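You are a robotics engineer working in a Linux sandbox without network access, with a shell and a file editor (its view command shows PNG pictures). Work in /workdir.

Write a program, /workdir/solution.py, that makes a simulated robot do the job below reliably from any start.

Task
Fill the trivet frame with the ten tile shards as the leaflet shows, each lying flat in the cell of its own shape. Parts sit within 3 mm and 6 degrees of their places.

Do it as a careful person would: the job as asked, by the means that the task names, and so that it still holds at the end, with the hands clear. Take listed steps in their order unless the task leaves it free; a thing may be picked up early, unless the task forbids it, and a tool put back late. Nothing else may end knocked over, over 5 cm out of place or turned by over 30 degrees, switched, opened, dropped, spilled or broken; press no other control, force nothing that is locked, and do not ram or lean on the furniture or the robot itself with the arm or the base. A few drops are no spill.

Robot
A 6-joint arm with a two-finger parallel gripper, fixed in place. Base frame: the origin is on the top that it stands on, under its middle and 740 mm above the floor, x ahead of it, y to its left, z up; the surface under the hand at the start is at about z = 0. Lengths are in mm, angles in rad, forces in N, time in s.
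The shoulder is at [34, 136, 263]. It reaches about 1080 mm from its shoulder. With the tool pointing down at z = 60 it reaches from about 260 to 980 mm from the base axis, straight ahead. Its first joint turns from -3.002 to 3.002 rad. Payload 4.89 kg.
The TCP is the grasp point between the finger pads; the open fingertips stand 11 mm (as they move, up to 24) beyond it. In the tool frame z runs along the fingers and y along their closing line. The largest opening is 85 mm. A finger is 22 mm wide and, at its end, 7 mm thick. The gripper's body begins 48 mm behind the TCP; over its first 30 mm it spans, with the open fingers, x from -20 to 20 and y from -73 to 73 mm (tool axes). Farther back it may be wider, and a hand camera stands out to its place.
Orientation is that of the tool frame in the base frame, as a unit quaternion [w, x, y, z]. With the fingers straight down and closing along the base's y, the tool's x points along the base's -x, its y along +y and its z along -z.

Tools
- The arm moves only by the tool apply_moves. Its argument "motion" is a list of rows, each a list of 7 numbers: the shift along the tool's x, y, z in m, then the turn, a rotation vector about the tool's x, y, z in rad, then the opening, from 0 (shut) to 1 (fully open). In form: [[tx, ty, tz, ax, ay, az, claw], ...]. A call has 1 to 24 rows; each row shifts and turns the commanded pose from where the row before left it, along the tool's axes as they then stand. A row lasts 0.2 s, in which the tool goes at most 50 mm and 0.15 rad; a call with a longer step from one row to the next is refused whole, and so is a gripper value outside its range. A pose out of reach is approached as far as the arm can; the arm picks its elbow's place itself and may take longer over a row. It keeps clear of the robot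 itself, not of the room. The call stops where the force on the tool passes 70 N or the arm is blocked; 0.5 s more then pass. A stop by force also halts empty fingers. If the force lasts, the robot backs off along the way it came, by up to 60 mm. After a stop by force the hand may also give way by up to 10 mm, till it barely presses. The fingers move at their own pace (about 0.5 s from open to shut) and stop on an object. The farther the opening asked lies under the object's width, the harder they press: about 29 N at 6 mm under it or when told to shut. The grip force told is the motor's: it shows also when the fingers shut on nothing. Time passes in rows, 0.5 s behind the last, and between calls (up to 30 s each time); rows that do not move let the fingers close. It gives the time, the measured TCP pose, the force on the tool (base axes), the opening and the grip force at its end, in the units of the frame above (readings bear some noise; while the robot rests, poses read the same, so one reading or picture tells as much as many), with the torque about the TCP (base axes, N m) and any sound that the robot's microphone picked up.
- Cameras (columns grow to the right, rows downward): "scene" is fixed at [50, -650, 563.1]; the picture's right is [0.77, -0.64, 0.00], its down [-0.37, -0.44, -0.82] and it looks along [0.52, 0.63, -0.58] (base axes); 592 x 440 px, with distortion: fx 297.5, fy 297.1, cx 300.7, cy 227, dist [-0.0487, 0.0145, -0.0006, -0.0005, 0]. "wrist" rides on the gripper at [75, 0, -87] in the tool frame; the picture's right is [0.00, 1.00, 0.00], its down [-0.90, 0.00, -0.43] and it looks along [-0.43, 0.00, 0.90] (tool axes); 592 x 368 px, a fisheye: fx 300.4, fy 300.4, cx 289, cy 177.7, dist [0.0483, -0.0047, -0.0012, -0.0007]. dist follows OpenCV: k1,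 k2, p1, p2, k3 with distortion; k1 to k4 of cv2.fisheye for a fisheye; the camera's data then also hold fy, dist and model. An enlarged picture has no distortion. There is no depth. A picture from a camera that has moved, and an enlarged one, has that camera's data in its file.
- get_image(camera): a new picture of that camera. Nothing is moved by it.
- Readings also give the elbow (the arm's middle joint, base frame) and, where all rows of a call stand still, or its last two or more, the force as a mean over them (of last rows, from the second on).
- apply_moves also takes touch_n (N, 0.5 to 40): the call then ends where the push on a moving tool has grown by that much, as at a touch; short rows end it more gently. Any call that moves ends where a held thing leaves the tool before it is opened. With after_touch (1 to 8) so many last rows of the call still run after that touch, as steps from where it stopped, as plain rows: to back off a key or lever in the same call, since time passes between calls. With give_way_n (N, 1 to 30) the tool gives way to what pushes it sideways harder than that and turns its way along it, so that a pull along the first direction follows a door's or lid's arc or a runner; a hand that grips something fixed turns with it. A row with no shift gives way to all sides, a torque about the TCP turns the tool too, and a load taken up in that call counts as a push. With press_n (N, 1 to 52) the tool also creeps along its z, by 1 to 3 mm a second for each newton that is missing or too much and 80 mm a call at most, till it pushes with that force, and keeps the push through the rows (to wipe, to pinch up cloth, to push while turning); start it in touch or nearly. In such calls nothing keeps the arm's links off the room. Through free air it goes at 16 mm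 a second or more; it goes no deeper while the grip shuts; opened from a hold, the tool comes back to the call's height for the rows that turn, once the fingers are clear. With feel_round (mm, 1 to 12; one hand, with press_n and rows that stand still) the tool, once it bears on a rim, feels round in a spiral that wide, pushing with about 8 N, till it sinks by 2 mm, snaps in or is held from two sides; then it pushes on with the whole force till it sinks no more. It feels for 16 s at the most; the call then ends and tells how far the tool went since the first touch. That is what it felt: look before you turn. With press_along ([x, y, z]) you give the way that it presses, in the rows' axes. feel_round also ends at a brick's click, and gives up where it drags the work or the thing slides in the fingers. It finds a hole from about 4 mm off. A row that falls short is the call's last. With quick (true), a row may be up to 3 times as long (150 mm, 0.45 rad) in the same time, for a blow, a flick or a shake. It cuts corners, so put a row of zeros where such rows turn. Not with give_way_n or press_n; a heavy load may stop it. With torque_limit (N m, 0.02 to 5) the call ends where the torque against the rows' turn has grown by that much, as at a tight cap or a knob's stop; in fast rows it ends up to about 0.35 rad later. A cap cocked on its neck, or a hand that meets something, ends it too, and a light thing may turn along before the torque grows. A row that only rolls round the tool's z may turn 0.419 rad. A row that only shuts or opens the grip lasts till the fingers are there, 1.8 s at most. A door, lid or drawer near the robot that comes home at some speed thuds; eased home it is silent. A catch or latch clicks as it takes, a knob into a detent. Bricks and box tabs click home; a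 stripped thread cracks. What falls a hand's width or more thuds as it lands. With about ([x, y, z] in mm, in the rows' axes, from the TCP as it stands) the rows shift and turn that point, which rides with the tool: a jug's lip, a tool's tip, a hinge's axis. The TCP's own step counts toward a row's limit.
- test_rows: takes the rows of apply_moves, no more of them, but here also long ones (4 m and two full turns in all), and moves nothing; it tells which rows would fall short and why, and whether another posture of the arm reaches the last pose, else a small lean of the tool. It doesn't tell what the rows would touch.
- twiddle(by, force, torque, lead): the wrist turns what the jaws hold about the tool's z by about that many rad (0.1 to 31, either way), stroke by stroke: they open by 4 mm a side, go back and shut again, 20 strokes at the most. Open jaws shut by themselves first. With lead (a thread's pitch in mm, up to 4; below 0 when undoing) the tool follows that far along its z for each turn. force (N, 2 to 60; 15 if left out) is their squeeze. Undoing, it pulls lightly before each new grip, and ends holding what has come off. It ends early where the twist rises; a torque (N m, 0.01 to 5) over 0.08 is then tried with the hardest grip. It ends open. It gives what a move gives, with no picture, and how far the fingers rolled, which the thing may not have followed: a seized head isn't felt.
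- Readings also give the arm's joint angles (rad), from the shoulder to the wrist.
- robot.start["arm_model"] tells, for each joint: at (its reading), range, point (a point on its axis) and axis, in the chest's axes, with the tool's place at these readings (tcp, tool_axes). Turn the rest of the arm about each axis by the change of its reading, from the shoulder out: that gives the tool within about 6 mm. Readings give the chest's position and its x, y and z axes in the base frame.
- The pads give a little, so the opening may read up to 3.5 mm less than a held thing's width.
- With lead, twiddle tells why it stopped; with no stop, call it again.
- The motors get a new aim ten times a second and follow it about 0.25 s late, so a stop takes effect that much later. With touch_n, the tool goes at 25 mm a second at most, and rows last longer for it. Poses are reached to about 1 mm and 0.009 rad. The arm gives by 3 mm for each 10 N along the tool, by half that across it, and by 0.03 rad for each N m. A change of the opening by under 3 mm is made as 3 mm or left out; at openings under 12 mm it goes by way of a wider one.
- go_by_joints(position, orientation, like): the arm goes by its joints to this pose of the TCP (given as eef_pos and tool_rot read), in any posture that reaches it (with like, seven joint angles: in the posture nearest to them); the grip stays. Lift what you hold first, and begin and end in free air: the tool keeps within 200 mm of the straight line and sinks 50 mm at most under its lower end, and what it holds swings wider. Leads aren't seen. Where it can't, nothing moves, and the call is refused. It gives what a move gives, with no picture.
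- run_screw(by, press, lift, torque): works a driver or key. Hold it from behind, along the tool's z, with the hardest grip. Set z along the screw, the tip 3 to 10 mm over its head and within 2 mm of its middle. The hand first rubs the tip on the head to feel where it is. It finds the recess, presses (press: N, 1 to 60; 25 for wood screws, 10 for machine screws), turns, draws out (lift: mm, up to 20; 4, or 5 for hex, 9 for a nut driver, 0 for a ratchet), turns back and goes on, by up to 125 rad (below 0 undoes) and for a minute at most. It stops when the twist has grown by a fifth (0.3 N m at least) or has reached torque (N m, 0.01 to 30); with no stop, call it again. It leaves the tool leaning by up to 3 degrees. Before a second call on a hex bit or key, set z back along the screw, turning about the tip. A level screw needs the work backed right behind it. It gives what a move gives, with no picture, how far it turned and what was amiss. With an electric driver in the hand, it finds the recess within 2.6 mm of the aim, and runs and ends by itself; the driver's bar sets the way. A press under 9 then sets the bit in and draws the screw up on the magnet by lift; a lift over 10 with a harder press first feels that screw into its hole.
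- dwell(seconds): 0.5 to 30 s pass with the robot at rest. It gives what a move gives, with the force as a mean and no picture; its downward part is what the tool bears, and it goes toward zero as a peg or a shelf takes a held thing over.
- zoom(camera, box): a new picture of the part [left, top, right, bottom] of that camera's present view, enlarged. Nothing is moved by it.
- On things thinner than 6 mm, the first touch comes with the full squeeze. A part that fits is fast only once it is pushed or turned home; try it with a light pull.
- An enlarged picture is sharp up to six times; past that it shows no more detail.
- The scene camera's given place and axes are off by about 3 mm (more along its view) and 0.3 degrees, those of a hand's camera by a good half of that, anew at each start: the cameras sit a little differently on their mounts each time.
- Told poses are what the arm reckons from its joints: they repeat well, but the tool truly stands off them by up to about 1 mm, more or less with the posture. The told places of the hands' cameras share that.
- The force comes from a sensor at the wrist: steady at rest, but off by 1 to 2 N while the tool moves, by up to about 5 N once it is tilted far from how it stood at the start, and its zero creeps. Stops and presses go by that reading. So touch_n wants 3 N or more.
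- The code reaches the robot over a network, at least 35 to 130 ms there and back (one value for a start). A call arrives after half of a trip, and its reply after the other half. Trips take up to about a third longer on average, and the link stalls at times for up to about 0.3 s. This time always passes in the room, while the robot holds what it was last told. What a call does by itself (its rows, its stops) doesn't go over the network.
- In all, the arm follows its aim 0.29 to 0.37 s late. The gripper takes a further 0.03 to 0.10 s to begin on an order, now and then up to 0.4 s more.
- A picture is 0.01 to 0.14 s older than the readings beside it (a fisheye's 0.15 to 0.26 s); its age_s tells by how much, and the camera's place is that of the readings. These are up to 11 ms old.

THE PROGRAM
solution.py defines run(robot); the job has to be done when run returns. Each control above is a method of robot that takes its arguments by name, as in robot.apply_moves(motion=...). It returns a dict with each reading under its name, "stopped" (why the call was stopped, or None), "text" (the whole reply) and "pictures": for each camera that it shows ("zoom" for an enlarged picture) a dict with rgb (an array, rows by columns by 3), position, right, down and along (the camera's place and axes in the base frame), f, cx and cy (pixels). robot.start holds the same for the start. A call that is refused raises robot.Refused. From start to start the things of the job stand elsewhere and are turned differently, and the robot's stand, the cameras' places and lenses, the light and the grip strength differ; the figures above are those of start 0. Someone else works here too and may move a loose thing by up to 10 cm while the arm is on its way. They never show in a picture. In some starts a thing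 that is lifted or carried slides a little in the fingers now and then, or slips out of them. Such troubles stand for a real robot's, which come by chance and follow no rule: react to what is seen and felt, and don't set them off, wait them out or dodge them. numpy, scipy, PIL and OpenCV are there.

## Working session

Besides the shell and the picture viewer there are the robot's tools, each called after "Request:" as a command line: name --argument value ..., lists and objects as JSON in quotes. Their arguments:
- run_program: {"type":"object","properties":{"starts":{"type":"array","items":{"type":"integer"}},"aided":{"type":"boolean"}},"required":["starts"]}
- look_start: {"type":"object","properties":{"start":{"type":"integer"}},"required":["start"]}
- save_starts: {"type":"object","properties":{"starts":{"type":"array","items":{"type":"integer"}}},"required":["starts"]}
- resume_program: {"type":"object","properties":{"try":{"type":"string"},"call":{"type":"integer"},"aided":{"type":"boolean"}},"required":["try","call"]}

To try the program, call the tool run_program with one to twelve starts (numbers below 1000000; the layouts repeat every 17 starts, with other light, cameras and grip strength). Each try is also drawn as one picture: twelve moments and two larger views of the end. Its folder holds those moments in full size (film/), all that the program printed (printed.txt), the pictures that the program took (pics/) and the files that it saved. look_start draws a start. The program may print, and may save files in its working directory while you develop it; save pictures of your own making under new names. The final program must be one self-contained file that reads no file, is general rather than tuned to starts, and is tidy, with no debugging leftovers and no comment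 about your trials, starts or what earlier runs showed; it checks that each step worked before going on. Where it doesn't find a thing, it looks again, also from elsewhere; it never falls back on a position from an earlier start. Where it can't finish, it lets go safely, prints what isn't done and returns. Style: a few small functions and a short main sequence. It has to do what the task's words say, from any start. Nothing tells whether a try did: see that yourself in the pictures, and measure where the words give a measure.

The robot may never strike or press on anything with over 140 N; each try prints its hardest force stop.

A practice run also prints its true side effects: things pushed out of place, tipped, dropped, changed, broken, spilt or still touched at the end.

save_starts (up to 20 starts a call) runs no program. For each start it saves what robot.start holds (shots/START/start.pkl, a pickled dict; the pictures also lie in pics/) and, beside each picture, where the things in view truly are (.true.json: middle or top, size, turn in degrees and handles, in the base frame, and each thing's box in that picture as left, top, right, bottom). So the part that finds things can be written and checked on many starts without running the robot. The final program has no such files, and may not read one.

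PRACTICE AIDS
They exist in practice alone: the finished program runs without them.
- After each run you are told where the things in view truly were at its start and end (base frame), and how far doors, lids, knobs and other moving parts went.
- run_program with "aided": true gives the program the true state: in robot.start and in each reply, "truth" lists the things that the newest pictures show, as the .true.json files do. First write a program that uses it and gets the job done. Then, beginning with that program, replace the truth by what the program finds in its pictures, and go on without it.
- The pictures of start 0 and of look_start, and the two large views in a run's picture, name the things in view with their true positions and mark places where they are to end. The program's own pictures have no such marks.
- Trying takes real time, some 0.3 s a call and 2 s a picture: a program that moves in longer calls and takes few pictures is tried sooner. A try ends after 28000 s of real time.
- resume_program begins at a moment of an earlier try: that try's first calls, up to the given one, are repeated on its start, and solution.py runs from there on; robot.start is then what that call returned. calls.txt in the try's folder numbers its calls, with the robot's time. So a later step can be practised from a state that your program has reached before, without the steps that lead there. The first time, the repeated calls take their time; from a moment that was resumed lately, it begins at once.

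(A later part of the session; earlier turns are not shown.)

View /workdir/view/a.png

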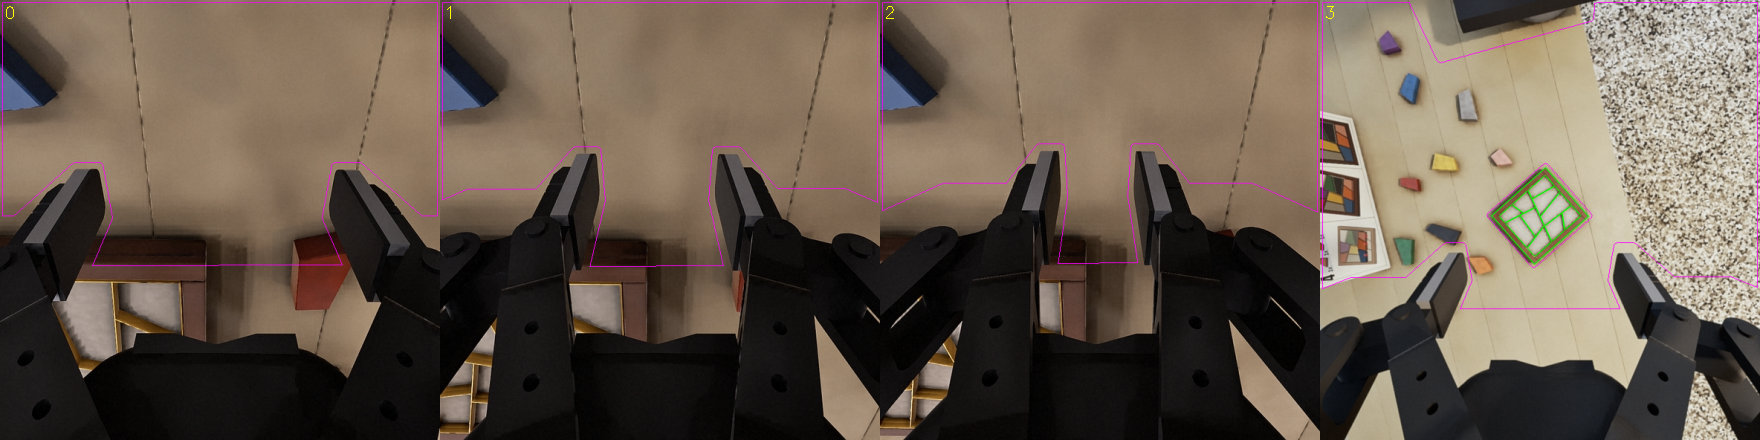

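```bash
cd /workdir && ls -la . src dev runs && cat src/a_parts.py
```

```text
.:
total 44
drwxr-xr-x  9 agent agent 4096 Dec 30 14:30 .
drwxr-xr-x 22 root  root  4096 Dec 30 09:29 ..
drwxr-xr-x  2 agent agent 4096 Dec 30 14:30 dev
drwxr-xr-x  2 agent agent 4096 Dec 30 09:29 pics
drwxr-xr-x 18 agent agent 4096 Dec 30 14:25 runs
drwxr-xr-x 39 agent agent 4096 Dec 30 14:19 shots
-rw-r--r--  1 agent agent 4054 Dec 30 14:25 solution.py
drwxr-xr-x  2 agent agent 4096 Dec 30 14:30 src
drwxr-xr-x  3 agent agent 4096 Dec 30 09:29 start0
drwxr-xr-x  2 agent agent 4096 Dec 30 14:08 view

dev:
total 11832
drwxr-xr-x 2 agent agent     4096 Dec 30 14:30 .
drwxr-xr-x 9 agent agent     4096 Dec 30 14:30 ..
-rw-r--r-- 1 agent agent     2835 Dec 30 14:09 base0.py
-rw-r--r-- 1 agent agent    38830 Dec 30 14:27 col.pkl
-rw-r--r-- 1 agent agent     3165 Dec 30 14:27 colours.py
-rw-r--r-- 1 agent agent 12024140 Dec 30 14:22 frame_med.npy
-rw-r--r-- 1 agent agent     4601 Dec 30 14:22 measure.py
-rw-r--r-- 1 agent agent     3143 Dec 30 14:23 measure2.py
-rw-r--r-- 1 agent agent     2684 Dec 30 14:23 measure3.py
-rw-r--r-- 1 agent agent      476 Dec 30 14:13 rect.py
-rw-r--r-- 1 agent agent      654 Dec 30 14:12 sheet.py
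-rw-r--r-- 1 agent agent     2460 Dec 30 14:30 t1.py
-rw-r--r-- 1 agent agent      244 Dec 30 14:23 x.pkl

runs:
total 72
drwxr-xr-x 18 agent agent 4096 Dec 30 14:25 .
drwxr-xr-x  9 agent agent 4096 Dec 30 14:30 ..
drwxr-xr-x  4 agent agent 4096 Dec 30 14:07 002_start0
drwxr-xr-x  4 agent agent 4096 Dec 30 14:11 003_start2
drwxr-xr-x  4 agent agent 4096 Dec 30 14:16 004_start2
drwxr-xr-x  4 agent agent 4096 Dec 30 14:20 006_start1
drwxr-xr-x  4 agent agent 4096 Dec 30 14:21 006_start10
drwxr-xr-x  4 agent agent 4096 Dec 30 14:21 006_start12
drwxr-xr-x  4 agent agent 4096 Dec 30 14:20 006_start14
drwxr-xr-x  4 agent agent 4096 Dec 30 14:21 006_start16
drwxr-xr-x  4 agent agent 4096 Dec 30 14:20 006_start2
drwxr-xr-x  4 agent agent 4096 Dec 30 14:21 006_start21
drwxr-xr-x  4 agent agent 4096 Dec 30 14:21 006_start25
drwxr-xr-x  4 agent agent 4096 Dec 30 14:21 006_start28
drwxr-xr-x  4 agent agent 4096 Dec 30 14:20 006_start30
drwxr-xr-x  4 agent agent 4096 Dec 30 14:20 006_start6
drwxr-xr-x  4 agent agent 4096 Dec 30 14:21 006_start9
drwxr-xr-x  4 agent agent 4096 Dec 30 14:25 007_start2

src:
total 32
drwxr-xr-x 2 agent agent  4096 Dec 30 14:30 .
drwxr-xr-x 9 agent agent  4096 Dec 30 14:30 ..
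-rw-r--r-- 1 agent agent  8119 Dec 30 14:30 a_parts.py
-rw-r--r-- 1 agent agent 13499 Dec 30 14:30 b_vision.py
"""Fill the trivet frame with its ten tile shards, in the order of the leaflet.

The hand camera finds the frame, the leaflet (an obstacle) and the shards, and is calibrated on
the frame. A shard is pinched by its top few millimetres, so that the fingers stay above its
neighbours, measured in the fingers, lowered into its cell by touch and checked from above.
Lengths are in mm, angles in rad, and poses are 4 x 4 matrices in the base frame.
"""
import itertools

import cv2
import numpy as np
from numpy.linalg import inv, norm
from scipy.optimize import least_squares
from scipy.spatial.transform import Rotation

# ---------------------------------------------------------------- the parts

# Outline of each shard at its place, in the frame's axes and in the leaflet's order.
OUTLINES = {
    "green": [(15.5, 45.3), (2.2, 1.1), (79.4, 14.3), (79.4, 31.8)],
    "white": [(22.7, 69.4), (16.7, 49.5), (79.4, 36.3), (79.4, 69.4)],
    "purple": [(-33.1, 69.4), (-25.8, 35.5), (5.5, 27.5), (18.1, 69.4)],
    "red": [(-79.4, 69.4), (-79.4, 49.4), (-30.6, 36.8), (-37.6, 69.4)],
    "black": [(0.8, -3.6), (-5.9, -26.0), (79.4, -32.0), (79.4, 9.8)],
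    "yellow": [(-36.8, 33.8), (-43.0, -31.1), (-10.0, -24.4), (4.3, 23.2)],
    "grey": [(-79.4, 44.8), (-79.4, -38.5), (-47.5, -32.1), (-41.1, 34.9)],
    "pink": [(50.6, -34.4), (27.9, -69.4), (79.4, -69.4), (79.4, -36.4)],
    "orange": [(-7.2, -30.3), (-18.9, -69.4), (22.7, -69.4), (45.6, -34.1)],
    "blue": [(-79.4, -43.0), (-79.4, -69.4), (-23.5, -69.4), (-11.5, -29.2)],
}
THICK = 17.0              # of a shard
GAP = 2.2                 # from a shard's edge to the ridge of the brass rib beside it
FLOOR, RIM = 16.0, 22.0   # heights of the cells' floor and of the rim and ribs
FRAME_HALF = np.array([95.35, 85.35])
FRAME_EDGE = 21.3         # height at which the rim's rounded edge is seen
SHEET_FOOT, SHEET_TOP = np.array([-96.0, 0.0]), np.array([52.0, 265.0])   # leaflet, (y, z)
SHEET_HALF, STAND_BACK = 210.0, 97.0

# The leaflet's print: (middle across, middle up, width, height, darkness).
PRINT = [(-136, 187, 96, 76, 0.7), (0, 187, 96, 76, 0.25), (133, 187, 96, 76, 0.4),
         (-137, 54, 96, 76, 0.4), (0, 68, 104, 82, 1.0), (134, 64, 114, 104, 1.0)]

# Colours against the table's as (lightness, red - green, yellow - blue), from dull to glossy.
TONES = {
    "green": [(-0.75, -0.55, -0.15), (-0.22, -0.30, -0.20)],
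    "white": [(0.48, -0.10, -0.22), (0.20, -0.08, -0.17)],
    "purple": [(-0.60, 0.27, -0.57), (-0.11, 0.09, -0.37)],
    "red": [(-0.90, 0.78, 0.60), (-0.35, 0.38, 0.05)],
    "black": [(-1.45, -0.10, -0.30), (-0.55, -0.07, -0.22)],
    "yellow": [(-0.22, 0.10, 0.77), (0.03, -0.02, 0.25)],
    "grey": [(-0.22, -0.09, -0.22), (0.08, -0.09, -0.21)],
    "pink": [(-0.05, 0.22, 0.00), (0.18, 0.07, -0.09)],
    "orange": [(-0.45, 0.50, 0.66), (-0.05, 0.20, 0.15)],
    "blue": [(-0.62, -0.50, -0.85), (-0.15, -0.26, -0.48)],
    "frame": [(-0.75, 0.34, 0.10), (-0.30, 0.15, -0.02)],
    "table": [(-0.60, 0.03, 0.05), (0.10, 0.00, 0.00)],
}
TONE_AXES = np.array([[1 / 3, 1 / 3, 1 / 3], [1, -1, 0], [0.5, 0.5, -1]], np.float32)
TONE_SPREAD = np.array([0.11, 0.05, 0.065], np.float32)

UP = np.array([0.0, 0.0, 1.0])


def pose(xyz=(0, 0, 0), turn=(0, 0, 0)):
    """Pose, or stack of poses, from a place and a rotation vector."""
    xyz, turn = np.broadcast_arrays(np.array(xyz, float), np.array(turn, float))
    T = np.zeros(xyz.shape[:-1] + (4, 4))
    T[..., :3, :3] = Rotation.from_rotvec(turn.copy()).as_matrix()
    T[..., :3, 3], T[..., 3, 3] = xyz, 1
    return T


def place(T, points):
    """Points carried by a pose, or by each of a stack of poses."""
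    return np.asarray(points, float) @ T[..., :3, :3].swapaxes(-1, -2) + T[..., None, :3, 3]


def nudged(T, step):
    """T shifted by step[:3] and turned about its own origin by step[3:], in base axes."""
    step = np.asarray(step, float)
    moved = pose(turn=step[..., 3:]) @ T
    moved[..., :3, 3] = T[..., :3, 3] + step[..., :3]
    return moved


def raised(T, height):
    return nudged(T, [0, 0, height, 0, 0, 0])


def turn_of(T):
    return Rotation.from_matrix(T[..., :3, :3]).as_rotvec()


def tilt_of(T):
    return np.arccos(np.clip(T[2, 2], -1, 1))


def unit(v):
    return v / (norm(v, axis=-1, keepdims=True) + 1e-12)


def grid(*axes):
    return np.stack(np.meshgrid(*axes, indexing="ij"), -1).reshape(-1, len(axes)).astype(float)


def centroid(outline):
    m = cv2.moments(np.float32(outline))
    return np.array([m["m10"], m["m01"]]) / m["m00"]


class Prism:
    """A four-sided slab about its middle, with sample points on its edges and inside it."""

    def __init__(self, name, outline, height):
        self.name, self.height = name, height
        self.outline = np.array(outline) - centroid(outline)
        self.radius = norm(self.outline, axis=1).max()
        top, foot = (np.c_[self.outline, [z] * 4] for z in (height / 2, -height / 2))
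        self.corners = np.r_[top, foot]
        sides = unit(np.cross(np.roll(top, -1, 0) - top, UP))
        self.normals = np.r_[sides, [UP, -UP]]
        self.offsets = np.r_[(sides * top).sum(1), height / 2, height / 2]
        self.edges = [(ring[i], ring[(i + 1) % 4], face, i)
                      for ring, face in ((top, 4), (foot, 5)) for i in range(4)]
        self.edges += [(top[i], foot[i], i, (i - 1) % 4) for i in range(4)]
        self.inner = np.r_[top * 0.8, (top + np.roll(top, 1, 0)) * 0.38, top * 0.4]
        self.lines = []

    def samples(self, spacing, lines=False):
        """Points along the edges, their directions, and the two faces that meet at each."""
        found = []
        for a, b, *faces in self.edges + (self.lines if lines else []):
            count = max(2, int(norm(b - a) / spacing))
            found += [(a + (b - a) * t, unit(b - a), faces)
                      for t in np.linspace(0.04, 0.96, 2 * count + 1)[1::2]]
        return [np.array(column) for column in zip(*found)]

    def distance(self, T, points):
        """How far points lie outside the slab at pose T; never more than they truly do."""
        return (place(inv(T), points) @ self.normals.T - self.offsets).max(-1)


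def frame_prism():
    """The frame as a slab whose colour shows on the rim and whose ribs show as lines."""
    signs = np.array([(-1, -1), (1, -1), (1, 1), (-1, 1)])
    frame = Prism("frame", signs * FRAME_HALF, FRAME_EDGE)
    rim = np.c_[signs * (FRAME_HALF - 6.5), [FRAME_EDGE / 2] * 4]
    frame.inner = np.concatenate([rim + (np.roll(rim, 1, 0) - rim) * t for t in np.arange(0, 1, 0.2)])
    for name, shard in SHARDS.items():
        middle = np.r_[centroid(OUTLINES[name]), -THICK / 2 + FRAME_EDGE / 2 - 1]
        for a, b, _, side in shard.edges[:4]:
            shift = middle + GAP * shard.normals[side]
            frame.lines.append((a + shift, b + shift, 4, 4))
    return frame


SHARDS = {name: Prism(name, outline, THICK) for name, outline in OUTLINES.items()}
FRAME = frame_prism()
SEATS = {name: pose([*centroid(outline), FLOOR + THICK / 2 - FRAME_EDGE / 2])
         for name, outline in OUTLINES.items()}


def sheet_points(across_up):
    """Points of the leaflet's sheet in the leaflet's axes."""
    across, up = np.array(across_up, float).T
    return np.c_[across, SHEET_FOOT + up[:, None] * unit(SHEET_TOP - SHEET_FOOT)]


def fingertip(opening):
    """How far the fingertips stand beyond the TCP at this opening."""
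    return np.interp(opening, [0, 20, 30, 38, 47, 60, 73, 85], [24, 24.1, 23.7, 23, 21.9, 19.3, 15.7, 11.1])


def hand_hulls(opening):
    """Convex point sets, in the tool's axes, that cover the gripper as its camera sees it."""
    y, z = opening / 2, fingertip(opening)
    finger = np.r_[grid([-12, 12], [y - 1, y + 8], [z + 0.5]), grid([-12, 12], [y - 1, y + 17], [z - 39])]
    links = np.r_[grid([-20, 20], [y + 7, y + 28], [z - 36]), grid([-20, 20], [4, 76], [-60]),
                  grid([-20, 20], [y + 50], [z - 60])]
    palm = np.r_[grid([-30, 31], [-38, 38], [-49]), grid([-30, 40], [-45, 45], [-85])]
    return [finger, finger * [1, -1, 1], links, links * [1, -1, 1], palm]
```

```bash
cd /workdir && cat src/b_vision.py && cat dev/t1.py && cat dev/base0.py && cat solution.py | head -150
```

```text
# ---------------------------------------------------------------- seeing

def blurred(image, sigma):
    return cv2.GaussianBlur(image, (0, 0), sigma)


def tone_of(rgb):
    return np.log(rgb.astype(np.float32) + 12) @ TONE_AXES.T


def camera_pose(picture):
    T = np.eye(4)
    T[:3] = np.array([picture[key] for key in ("right", "down", "along", "position")]).T
    return pose(T[:3, 3], turn_of(T))


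class View:
    """An undistorted picture of the hand camera, with a mask of what is not hidden in it."""

    def __init__(self, picture, tool, opening, mount_error, table_tone, aim):
        self.rgb = picture["rgb"].astype(np.float32)
        self.f, self.centre = picture["f"], np.array([picture["cx"], picture["cy"]])
        self.tool, self.told = tool, camera_pose(picture)
        self.camera = self.told @ mount_error
        self.scale = self.f / place(inv(self.camera), [aim])[0, 2]     # pixels per mm at the aim
        self.free = np.zeros(self.rgb.shape[:2], np.uint8)
        self.free[3:-3, 3:-3] = 1
        for hull in hand_hulls(opening):
            self.hide(place(tool, hull))
        self.table_tone = self.commonest_tone() if table_tone is None else table_tone
        self.cache = {}

    def project(self, points, camera=None):
        camera = self.camera if camera is None else camera
        local = (points - camera[:3, 3]) @ camera[:3, :3]
        return local[..., :2] / np.maximum(local[..., 2:], 1.0) * self.f + self.centre

    def hide(self, points):
        hull = cv2.convexHull(np.int32(np.clip(self.project(points), -20000, 20000)))
        cv2.fillConvexPoly(self.free, hull, 0)
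        cv2.polylines(self.free, [hull], True, 0, 5)

    def read(self, image, pixels):
        """Values of an image of this view at the pixels nearest to these."""
        rows, columns = image.shape[:2]
        return image[np.clip(pixels[..., 1] + 0.5, 0, rows - 1).astype(int),
                     np.clip(pixels[..., 0] + 0.5, 0, columns - 1).astype(int)]

    def commonest_tone(self):
        """The table's colour: that of most of what is smooth and not dark."""
        tone = tone_of(blurred(self.rgb, 1.5))
        light = tone[..., 0]
        smooth = (blurred(abs(light - blurred(light, 4)), 4) < 0.02) & (self.free > 0)
        return np.median(tone[smooth & (light > np.percentile(light[smooth], 75) - 0.4)], axis=0)

    def likeness(self, name):
        """For each pixel, from 0 to 1, how much its colour is that of the named part."""
        if "likeness" not in self.cache:
            tone = tone_of(cv2.pyrDown(self.rgb)) - self.table_tone
            weight = np.exp(-0.5 * ((tone / [0.25, 0.08, 0.1]) ** 2).sum(-1)) * self.free[::2, ::2]
            sums = cv2.resize(np.dstack([tone * weight[..., None], weight]), None, fx=0.125, fy=0.125,
                              interpolation=cv2.INTER_AREA)
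            sums = cv2.resize(blurred(sums, 3.5 * self.scale), weight.shape[::-1])
            tone = np.float32(tone - sums[..., :3] / (sums[..., 3:] + 0.03)) / TONE_SPREAD
            odds = {}
            for key, ends in TONES.items():
                a, b = np.float32(ends) / TONE_SPREAD
                along = np.clip((tone - a) @ (b - a) / ((b - a) @ (b - a)), 0, 1)
                odds[key] = (1 + ((tone - a - along[..., None] * (b - a)) ** 2).sum(-1) / 6) ** -4
            total = sum(odds.values()) + 0.02
            self.cache["likeness"] = {key: value / total for key, value in odds.items()}
        if name not in self.cache:
            self.cache[name] = cv2.pyrUp(self.cache["likeness"][name], dstsize=self.free.shape[::-1])
        return self.cache[name]

    def edge_tensor(self, blur):
        """Products of the colour gradients at this blur (mm), scaled to about 1 on a clear edge."""
        if blur not in self.cache:
            sigma = max(1.0, blur * self.scale)
            level = blurred(np.log(self.rgb + 12), sigma) * sigma * 2.5
            dy, dx = np.gradient(level, axis=(0, 1))
            tensor = np.dstack([(dx * dx).sum(-1), (dx * dy).sum(-1), (dy * dy).sum(-1)])
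            reach = np.ones((int(3 * sigma) | 1,) * 2, np.uint8)
            peak = cv2.dilate(np.sqrt(tensor[..., 0] + tensor[..., 2]), reach)
            self.cache[blur] = tensor / (peak[..., None] + 0.08) ** 2
        return self.cache[blur]


def facing(view, prism, T):
    """Cosine between each face's normal and the line from it to the camera."""
    eye = place(inv(T), [view.camera[:3, 3]])[..., 0, :]
    return (eye @ prism.normals.T - prism.offsets) / norm(eye, axis=-1, keepdims=True)


def match(view, prism, poses, blur):
    """How well the prism, at each of these poses, explains the edges and colours in the view."""
    points, directions, faces = prism.samples(prism.radius / 4, lines=True)
    shown = facing(view, prism, poses)[:, faces] > 0
    outline = shown[..., 0] != shown[..., 1]
    weight = np.where(outline & shown[..., 0] & (faces[:, 0] > 3), 1.0, 0.5 * shown.any(-1))
    pixels = view.project(place(poses, points))
    along = unit(view.project(place(poses, points + directions)) - pixels)
    c, s = along[..., 0], along[..., 1]
    xx, xy, yy = np.moveaxis(view.read(view.edge_tensor(blur), pixels), -1, 0)
    across = abs(xx * s * s - 2 * xy * s * c + yy * c * c)
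    edge = np.maximum(np.sqrt(across) - np.sqrt(abs(xx + yy - across)), 0)
    edge = np.where(view.read(view.free, pixels), edge, 0.3)

    def colour(at):
        return np.where(view.read(view.free, at), view.read(view.likeness(prism.name), at), 0.3)

    normal = np.stack([-s, c], -1)
    outward = np.sign(((pixels - view.project(poses[:, None, :3, 3])) * normal).sum(-1, keepdims=True))
    spill = (colour(pixels + normal * outward * 3 * view.scale) * outline).sum(1) / outline.sum(1).clip(1)
    fill = colour(view.project(place(poses, prism.inner))).mean(1)
    return (edge * weight).sum(1) / weight.sum(1) + 0.4 * (fill - spill)


def climb(score, T, spread, rounds=6, count=300):
    """Cross-entropy search for the best-scoring pose within about spread of T."""
    random = np.random.default_rng(0)
    mean, shape, best = np.zeros(6), np.diag(np.square(spread)), np.zeros(6)
    for _ in range(rounds):
        steps = np.r_[[best], random.multivariate_normal(mean, shape, count)]
        steps = np.clip(steps, -3 * np.array(spread), 3 * np.array(spread))
        elite = steps[np.argsort(-score(nudged(T, steps)))[:count // 12]]
        best, mean, shape = elite[0], elite.mean(0), 0.8 * np.cov(elite.T) + 0.2 * shape
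    return nudged(T, best)


def edge_points(view, prism, T, reach):
    """Seek the prism's edges within reach (mm) of where pose T puts them.

    Returns the sample points, the pixels found for them, the edges' normals in the picture,
    the points' weights (0 where no edge shows) and the numbers of their edges.
    """
    points, directions, faces = prism.samples(prism.radius / 16)
    cosines = facing(view, prism, T)
    main = 4 + np.argmax(cosines[4:])
    side = cosines[faces[:, 1]]
    weight = np.select([(faces[:, 0] == main) & (side < 0), faces[:, 0] == main,
                        (faces[:, 0] > 3) & (side > 0.18)], [1.0, 0.5, 0.3])
    if prism is FRAME:
        weight = weight * (weight == 1)
    pixels = view.project(place(T, points))
    along = unit(view.project(place(T, points + directions)) - pixels)
    normal = along[:, ::-1] * [-1, 1]
    width = max(reach * view.scale, 2.0)
    offsets = np.linspace(-1, 1, 41) * width
    keep = weight > 0
    for end in (-width, 0, width):
        keep &= view.read(view.free, pixels + end * normal) > 0
    points, pixels, along, normal, weight = (x[keep] for x in (points, pixels, along, normal, weight))
    if not keep.any():
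        return points, pixels, normal, weight, weight
    smooth = view.cache.setdefault("smooth", blurred(view.rgb, 1.0))

    def profile(shift):
        at = pixels[:, None] + (offsets + shift)[:, None] * normal[:, None]
        return np.mean([cv2.remap(smooth, np.float32(at + k * along[:, None]), None, cv2.INTER_LINEAR)
                        for k in (-3, -1, 1, 3)], axis=0)

    before, after = profile(-0.75), profile(0.75)
    step = norm(after - before, axis=-1)
    peak = (step >= np.roll(step, 1, 1)) & (step >= np.roll(step, -1, 1)) & (abs(offsets) < width)
    pick = np.argmax(step * peak * np.exp(-(offsets / width) ** 2), axis=1)
    rows = np.arange(len(pick))
    contrast = (step * peak)[rows, pick] / (before[rows, pick].mean(-1) + 12)
    weight = weight * np.clip(contrast / 0.03 - 0.4, 0, 1)
    return points, pixels + offsets[pick, None] * normal, normal, weight, faces[keep] @ [6, 1]


def misfit(view, edges, T, camera=None):
    """Distances (mm) between the edge points found and the edges at pose T."""
    points, pixels, normal, *_ = edges
    return ((view.project(place(T, points), camera) - pixels) * normal).sum(-1) / view.scale


def refine(view, prism, T, spread, prior=None):
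    """Fit the prism's edges, starting at T and staying within about spread of the prior pose.

    Returns the pose and the share of the main face's outline that was found where it should be.
    """
    prior = T if prior is None else prior
    step = np.r_[T[:3, 3] - prior[:3, 3], turn_of(T @ inv(prior))]
    for reach in (2.5, 1.5, 0.9, 0.9):
        edges = edge_points(view, prism, nudged(prior, step), reach)
        if np.count_nonzero(edges[3]) < 12:
            return T, 0.0
        for _ in range(4):
            miss = misfit(view, edges, nudged(prior, step + np.r_[[np.zeros(6)], np.eye(6) * 1e-4]))
            slopes = (miss[1:] - miss[0]).T / 1e-4
            weight = edges[3] / (1 + (miss[0] / (0.3 * reach)) ** 2) ** 2 / 0.35 ** 2
            stiffness = 1 / np.square(spread)
            step = step - np.linalg.solve(slopes.T * weight @ slopes + np.diag(stiffness),
                                          slopes.T @ (weight * miss[0]) + stiffness * step)
    T = nudged(prior, step)
    good = (edges[3] > 0) & (abs(misfit(view, edges, T)) < max(0.4, 0.9 / view.scale))
    main = edges[4] // 6 == 4 + np.argmax(facing(view, prism, T)[4:])
    shares = [good[edges[4] == e].mean() for e in set(edges[4][main]) if (edges[4] == e).sum() > 3]
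    return T, float(np.mean(shares)) if len(shares) > 1 else 0.0


def spots(views, prism, around, reach, height):
    """Places within reach of a point where the prism's colour shows in its size, best first."""
    cell, size = 4.0, prism.radius
    axis = np.arange(-reach - 1.5 * size, reach + 1.5 * size, cell)
    points = grid(axis + around[0], axis + around[1], [height])
    total, count = 0.0, 0.0
    for view in views:
        pixels = view.project(points)
        free = view.read(view.free, pixels)
        total, count = total + view.read(view.likeness(prism.name), pixels) * free, count + free
    colour = np.float32(total / np.maximum(count, 1)).reshape(len(axis), -1)
    half = np.arange(-int(1.5 * size / cell), int(1.5 * size / cell) + 1)
    r = np.hypot(half, half[:, None]) * cell / size
    body = (r > 0.57) & (r < 0.88) if prism is FRAME else r < 0.5
    beside = (r < 0.45) | (r > 1.05) & (r < 1.3) if prism is FRAME else (r > 1.1) & (r < 1.5)
    score = cv2.filter2D(colour, -1, body / body.sum() - beside / beside.sum())
    peaks = ((score == cv2.dilate(score, np.ones((15, 15)))) & (score > 0.08)).ravel()
    peaks &= norm(points[:, :2] - around[:2], axis=1) < reach
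    return points[peaks][np.argsort(-score.ravel()[peaks])]


def best_turn(view, prism, rest, reach):
    """The best match among all turns about the vertical, and shifts within reach, of a pose."""
    shifts = np.linspace(-reach, reach, 7)
    poses = nudged(rest, grid(shifts, shifts, [0], [0], [0], np.radians(np.arange(0, 360, 6))))
    scores = match(view, prism, poses, reach / 5)
    best = poses[np.argmax(scores)]
    spread = [reach / 4, reach / 4, 0.01, 1e-4, 1e-4, 0.05]
    return climb(lambda P: match(view, prism, P, 0.8), best, spread, 4, 150)


def find_leaflet(views, around):
    """Pose of the leaflet near a point, from the light and dark of its print; None if unseen."""
    sheet = grid([-203, -165, -136, -105, -68, -30, 0, 30, 68, 105, 134, 165, 203],
                 [8, 40, 85, 134, 165, 205, 240])
    dark = sum(d * (abs(sheet - [u, v]) < [w / 2, h / 2]).all(1) for u, v, w, h, d in PRINT)
    points = sheet_points(sheet)
    lights = [blurred(tone_of(view.rgb)[..., 0], 9 * view.scale) for view in views]

    def score(poses):
        at, total = place(poses, points), 0.0
        for view, light in zip(views, lights):
            pixels = view.project(at)
            free = view.read(view.free, pixels)
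            count = free.sum(1, keepdims=True) + 1e-6
            a, b = ((x - (x * free).sum(1, keepdims=True) / count) * free
                    for x in (-view.read(light, pixels), dark))
            total = total + (a * b).sum(1) / np.sqrt(((a * a).sum(1) + 0.5) * ((b * b).sum(1) + 1.5))
        return total / len(views)

    steps = grid(np.arange(-350, 351, 20), np.arange(180, 700, 20), [0])
    poses = np.concatenate([pose([*around[:2], 0], UP * yaw) @ pose(steps)
                            for yaw in np.radians(np.arange(0, 360, 8))])
    scores = np.concatenate([score(part) for part in np.array_split(poses, 20)])
    found = np.array([climb(score, poses[i], [10, 10, 1e-3, 1e-6, 1e-6, 0.07], 5, 120)
                      for i in np.argsort(-scores)[:5]])
    scores = score(found)
    return found[np.argmax(scores)], scores.max()

import sys,time,glob,pickle,json
exec(open('src/a_parts.py').read()+open('src/b_vision.py').read())
sys.path.insert(0,'dev'); from sheet import sheet
np.set_printoptions(precision=2,suppress=True,linewidth=170)
def things(s):
    T={}
    for f in glob.glob(f'shots/{s%17}/pics/*.true.json')+glob.glob(f'shots/{s%17+17}/pics/*.true.json'):
        for t in json.load(open(f))['things']: T[t['name'].split()[0]]=t
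    return T
def mk(l,tone=None,aim=None,me=np.eye(4)):
    T=np.eye(4); T[:3,:3]=l['R']; T[:3,3]=l['p']; p=l['pic']
    if aim is None: aim=p['position']-p['along']*p['position'][2]/p['along'][2]
    return View(p,T,l['opening'],me,tone,aim)
def draw(v,items=()):
    im=v.rgb[:,:,::-1].astype(np.uint8).copy(); cv2.drawContours(im,cv2.findContours(v.free,1,1)[0],-1,(255,0,255),1)
    for pr,T in items:
        for a,b,*_ in pr.edges[:4]+pr.lines:
            u=np.int32(v.project(place(T,[a,b]))*16); cv2.line(im,tuple(u[0]),tuple(u[1]),(0,255,0),1,cv2.LINE_AA,4)
    return im
def yaw(T): return np.degrees(np.arctan2(T[1,0],T[0,0]))
if __name__=='__main__':
  ims=[draw(mk(l)) for l in pickle.load(open('runs/004_start2/log.pkl','rb')) if l['tag']=='fingers'][:5:2]
  for f in sorted(glob.glob('runs/006_*/log.pkl')):
    s=int(f.split('start')[1].split('/')[0]); L=pickle.load(open(f,'rb'))[1:]; T=things(s); t0=time.time()
    v0=mk(L[0]); V=[v0]+[mk(l,v0.table_tone) for l in L[1:]]
    sp=spots(V[:1],FRAME,v0.camera[:3,3],600,RIM)
    c=[best_turn(v0,FRAME,pose([*p[:2],FRAME_EDGE/2]),12) for p in sp[:3]]; sc=match(v0,FRAME,np.array(c),0.8); F=c[np.argmax(sc)]
    F,sup=refine(v0,FRAME,F,[5,5,1,.003,.003,.05])
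    lf,ls=find_leaflet(V,F[:3,3])
    tl=T.get('leaflet',dict(centre=[0,0],yaw=0))
    print(s,'frame',F[:2,3]-T['trivet']['centre'][:2],round((yaw(F)-T['trivet']['yaw']+180)%360-180,1),sc,round(sup,2),'leaf',lf[:2,3]-tl['centre'][:2],round((yaw(lf)-tl['yaw']+180)%360-180,1),round(ls,2),end=' ')
    for v in V:
        v.hide(place(lf,np.r_[sheet_points([(-215,-5),(215,-5),(215,305),(-215,305)]),grid([-210,210],[97],[0])])); v.hide(place(F,FRAME.corners*1.03)); v.hide(grid([-122,148],[-215,130],[63,100]))
    rk=[]
    for n,pr in SHARDS.items():
        sp=spots(V,pr,F[:3,3],700,12); e=norm(sp[:,:2]-T[n]['centre'][:2],axis=1); k=np.argmax(e<20) if (e<20).any() else -1
        if k!=0: rk.append((n,int(k)))
    print(rk,round(time.time()-t0,1))
  ims.append(draw(V[0],[(FRAME,F)])); sheet(ims,'view/a.png',4,440)
import numpy as np, cv2, pickle, json
from scipy.spatial.transform import Rotation as Rot
R0=np.diag([-1.,1,-1])
def Rz(a): return Rot.from_rotvec([0,0,a]).as_matrix()
def Ry(a): return Rot.from_rotvec([0,a,0]).as_matrix()
def Rx(a): return Rot.from_rotvec([a,0,0]).as_matrix()
CAM=np.array([75.,0,-87])
class Arm:
    def __init__(s,robot):
        s.r=robot; s.take(robot.start); s.claw=1.; s.log=[]
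    def take(s,r):
        s.last=r; s.p=np.array(r['eef_pos']); w,x,y,z=r['tool_rot']; s.R=Rot.from_quat([x,y,z,w]).as_matrix(); s.q=np.array(r['joint angles']); return r
    def yaw(s): return s.q[0]-s.q[6]
    def move(s,p,yaw=None,tilt=0.,step=45.,claw=None,still=1,**kw):
        if claw is not None: s.claw=claw
        y0=np.arctan2(-s.R[0,1],s.R[1,1]); y0+=2*np.pi*np.round((s.yaw()-y0)/2/np.pi)
        if yaw is None: yaw=y0
        T0=Rot.from_matrix((Rz(y0)@R0).T@s.R).as_rotvec(); T1=np.array([0,tilt,0.])
        p=np.array(p,float)
        n=int(max(1,np.ceil(np.linalg.norm(p-s.p)/step),np.ceil(np.hypot(yaw-y0,np.linalg.norm(T1-T0))/0.14)))
        rows=[]; pp,RR=s.p,s.R
        for i in range(1,n+1):
            t=i/n; pi=s.p+(p-s.p)*t; Ri=Rz(y0+(yaw-y0)*t)@R0@Rot.from_rotvec(T0+(T1-T0)*t).as_matrix()
            rows.append([*(RR.T@(pi-pp)/1000),*Rot.from_matrix(RR.T@Ri).as_rotvec(),s.claw]); pp,RR=pi,Ri
        rows+=[[0]*6+[s.claw]]*still
        rows=[[float(v) for v in r] for r in rows]
        for i in range(0,len(rows),24):
            r=s.take(s.r.apply_moves(motion=rows[i:i+24],**kw))
            if r['stopped']: print('STOP',r['stopped']); break
        print('move',np.round(p,1),round(yaw,3),'->',s.p,round(s.yaw(),3),r['contact_force'],r['opening'],r['grasp_force'],r['clock'])
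        return r
    def grip(s,claw):
        s.claw=claw
        r=s.take(s.r.apply_moves(motion=[[0]*6+[float(claw)]]))
        print('grip',claw,'->',s.p,r['contact_force'],r['opening'],r['grasp_force'],r['clock'])
    def shot(s,tag,box=None,camera='wrist'):
        r=s.r.zoom(camera=camera,box=[int(b) for b in box]) if box is not None else s.r.get_image(camera=camera)
        pic=list(r['pictures'].values())[0]
        s.log.append(dict(tag=tag,pic=pic,p=s.p.copy(),R=s.R.copy(),q=s.q.copy(),box=box,truth=r.get('truth'),opening=s.last['opening']))
        return pic
    def save(s): pickle.dump(s.log,open('log.pkl','wb'))
def fish_px(arm,P):
    t=(np.atleast_2d(P)-arm.p)@arm.R-CAM
    c=t@np.array([[0,1,0],[-.9038,0,-.428],[-.428,0,.9038]]).T
    r=np.hypot(c[:,0],c[:,1]); th=np.arctan2(r,c[:,2]); d=th*(1+.0483*th**2)
    return c[:,:2]/r[:,None]*d[:,None]*300.4+[289,177.7]
def box_of(arm,c,rad):
    a=np.linspace(0,2*np.pi,16); P=np.c_[c[0]+rad*np.cos(a),c[1]+rad*np.sin(a),np.full(16,c[2])]
    u=fish_px(arm,P); lo=np.maximum(u.min(0),0); hi=np.minimum(u.max(0),[592,368]); return [*lo,*hi]
import numpy as np, cv2, pickle, json
from scipy.spatial.transform import Rotation as Rot
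R0=np.diag([-1.,1,-1])
def Rz(a): return Rot.from_rotvec([0,0,a]).as_matrix()
def Ry(a): return Rot.from_rotvec([0,a,0]).as_matrix()
def Rx(a): return Rot.from_rotvec([a,0,0]).as_matrix()
CAM=np.array([75.,0,-87])
class Arm:
    def __init__(s,robot):
        s.r=robot; s.take(robot.start); s.claw=1.; s.log=[]
    def take(s,r):
        s.last=r; s.p=np.array(r['eef_pos']); w,x,y,z=r['tool_rot']; s.R=Rot.from_quat([x,y,z,w]).as_matrix(); s.q=np.array(r['joint angles']); return r
    def yaw(s): return s.q[0]-s.q[6]
    def move(s,p,yaw=None,tilt=0.,step=45.,claw=None,still=1,**kw):
        if claw is not None: s.claw=claw
        y0=np.arctan2(-s.R[0,1],s.R[1,1]); y0+=2*np.pi*np.round((s.yaw()-y0)/2/np.pi)
        if yaw is None: yaw=y0
        T0=Rot.from_matrix((Rz(y0)@R0).T@s.R).as_rotvec(); T1=np.array([0,tilt,0.])
        p=np.array(p,float)
        n=int(max(1,np.ceil(np.linalg.norm(p-s.p)/step),np.ceil(np.hypot(yaw-y0,np.linalg.norm(T1-T0))/0.14)))
        rows=[]; pp,RR=s.p,s.R
        for i in range(1,n+1):
            t=i/n; pi=s.p+(p-s.p)*t; Ri=Rz(y0+(yaw-y0)*t)@R0@Rot.from_rotvec(T0+(T1-T0)*t).as_matrix()
            rows.append([*(RR.T@(pi-pp)/1000),*Rot.from_matrix(RR.T@Ri).as_rotvec(),s.claw]); pp,RR=pi,Ri
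        rows+=[[0]*6+[s.claw]]*still
        rows=[[float(v) for v in r] for r in rows]
        for i in range(0,len(rows),24):
            r=s.take(s.r.apply_moves(motion=rows[i:i+24],**kw))
            if r['stopped']: print('STOP',r['stopped']); break
        print('move',np.round(p,1),round(yaw,3),'->',s.p,round(s.yaw(),3),r['contact_force'],r['opening'],r['grasp_force'],r['clock'])
        return r
    def grip(s,claw):
        s.claw=claw
        r=s.take(s.r.apply_moves(motion=[[0]*6+[float(claw)]]))
        print('grip',claw,'->',s.p,r['contact_force'],r['opening'],r['grasp_force'],r['clock'])
    def shot(s,tag,box=None,camera='wrist'):
        r=s.r.zoom(camera=camera,box=[int(b) for b in box]) if box is not None else s.r.get_image(camera=camera)
        pic=list(r['pictures'].values())[0]
        s.log.append(dict(tag=tag,pic=pic,p=s.p.copy(),R=s.R.copy(),q=s.q.copy(),box=box,truth=r.get('truth'),opening=s.last['opening']))
        return pic
    def save(s): pickle.dump(s.log,open('log.pkl','wb'))
def fish_px(arm,P):
    t=(np.atleast_2d(P)-arm.p)@arm.R-CAM
    c=t@np.array([[0,1,0],[-.9038,0,-.428],[-.428,0,.9038]]).T
    r=np.hypot(c[:,0],c[:,1]); th=np.arctan2(r,c[:,2]); d=th*(1+.0483*th**2)
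    return c[:,:2]/r[:,None]*d[:,None]*300.4+[289,177.7]
def box_of(arm,c,rad):
    a=np.linspace(0,2*np.pi,16); P=np.c_[c[0]+rad*np.cos(a),c[1]+rad*np.sin(a),np.full(16,c[2])]
    u=fish_px(arm,P); lo=np.maximum(u.min(0),0); hi=np.minimum(u.max(0),[592,368]); return [*lo,*hi]
import re
def run(robot):
    a=Arm(robot)
    a.move([450,-250,200],-0.6)
    def test(P,dy,tilt=0,z=36):
        r=np.hypot(P[0]-60,P[1]); h=np.arctan2(P[1],P[0]-60); q1=h-np.arcsin(min(1,134/r))
        rr=np.clip(r,450,800); mid=np.array([60+rr*np.cos(h),rr*np.sin(h),160])
        u=np.array([-np.sin(q1),np.cos(q1),0]); Rt=Rot.from_rotvec(u*tilt).as_matrix()
        y0=a.yaw(); y1=q1+dy
        W=[((a.p+mid)/2,Rz((y0+y1)/2)@R0),(mid,Rz(y1)@R0),(np.array([*P,z+50]),Rt@Rz(y1)@R0),(np.array([*P,z]),Rt@Rz(y1)@R0)]
        rows=[]; pp,RR=a.p,a.R
        for pi,Ri in W: rows.append([float(v) for v in [*(RR.T@(pi-pp)/1000),*Rot.from_matrix(RR.T@Ri).as_rotvec(),.6]]); pp,RR=pi,Ri
        return robot.test_rows(motion=rows)['text']
    def sweep():
        for P in ((39,-273),(95,-258),(230,-27),(242,-146),(305,-105),(267,-163),(149,-257),(63,-420),(78,-427),(112,-280),(267,185),(448,-891),(863,-490)):
            for dy in (0,1.57,-1.57,2.9):
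                print(P,dy,test(P,dy))
    sweep()
    q=a.q.copy(); like=[q[0],0.3,0,1.9,-0.9,-1.57,0]
    r=a.take(robot.go_by_joints(position=[450,-250,250],orientation=[0,float(np.sin(1.2)),float(np.cos(1.2)),0],like=[float(v) for v in like])); print(r['text'])
```

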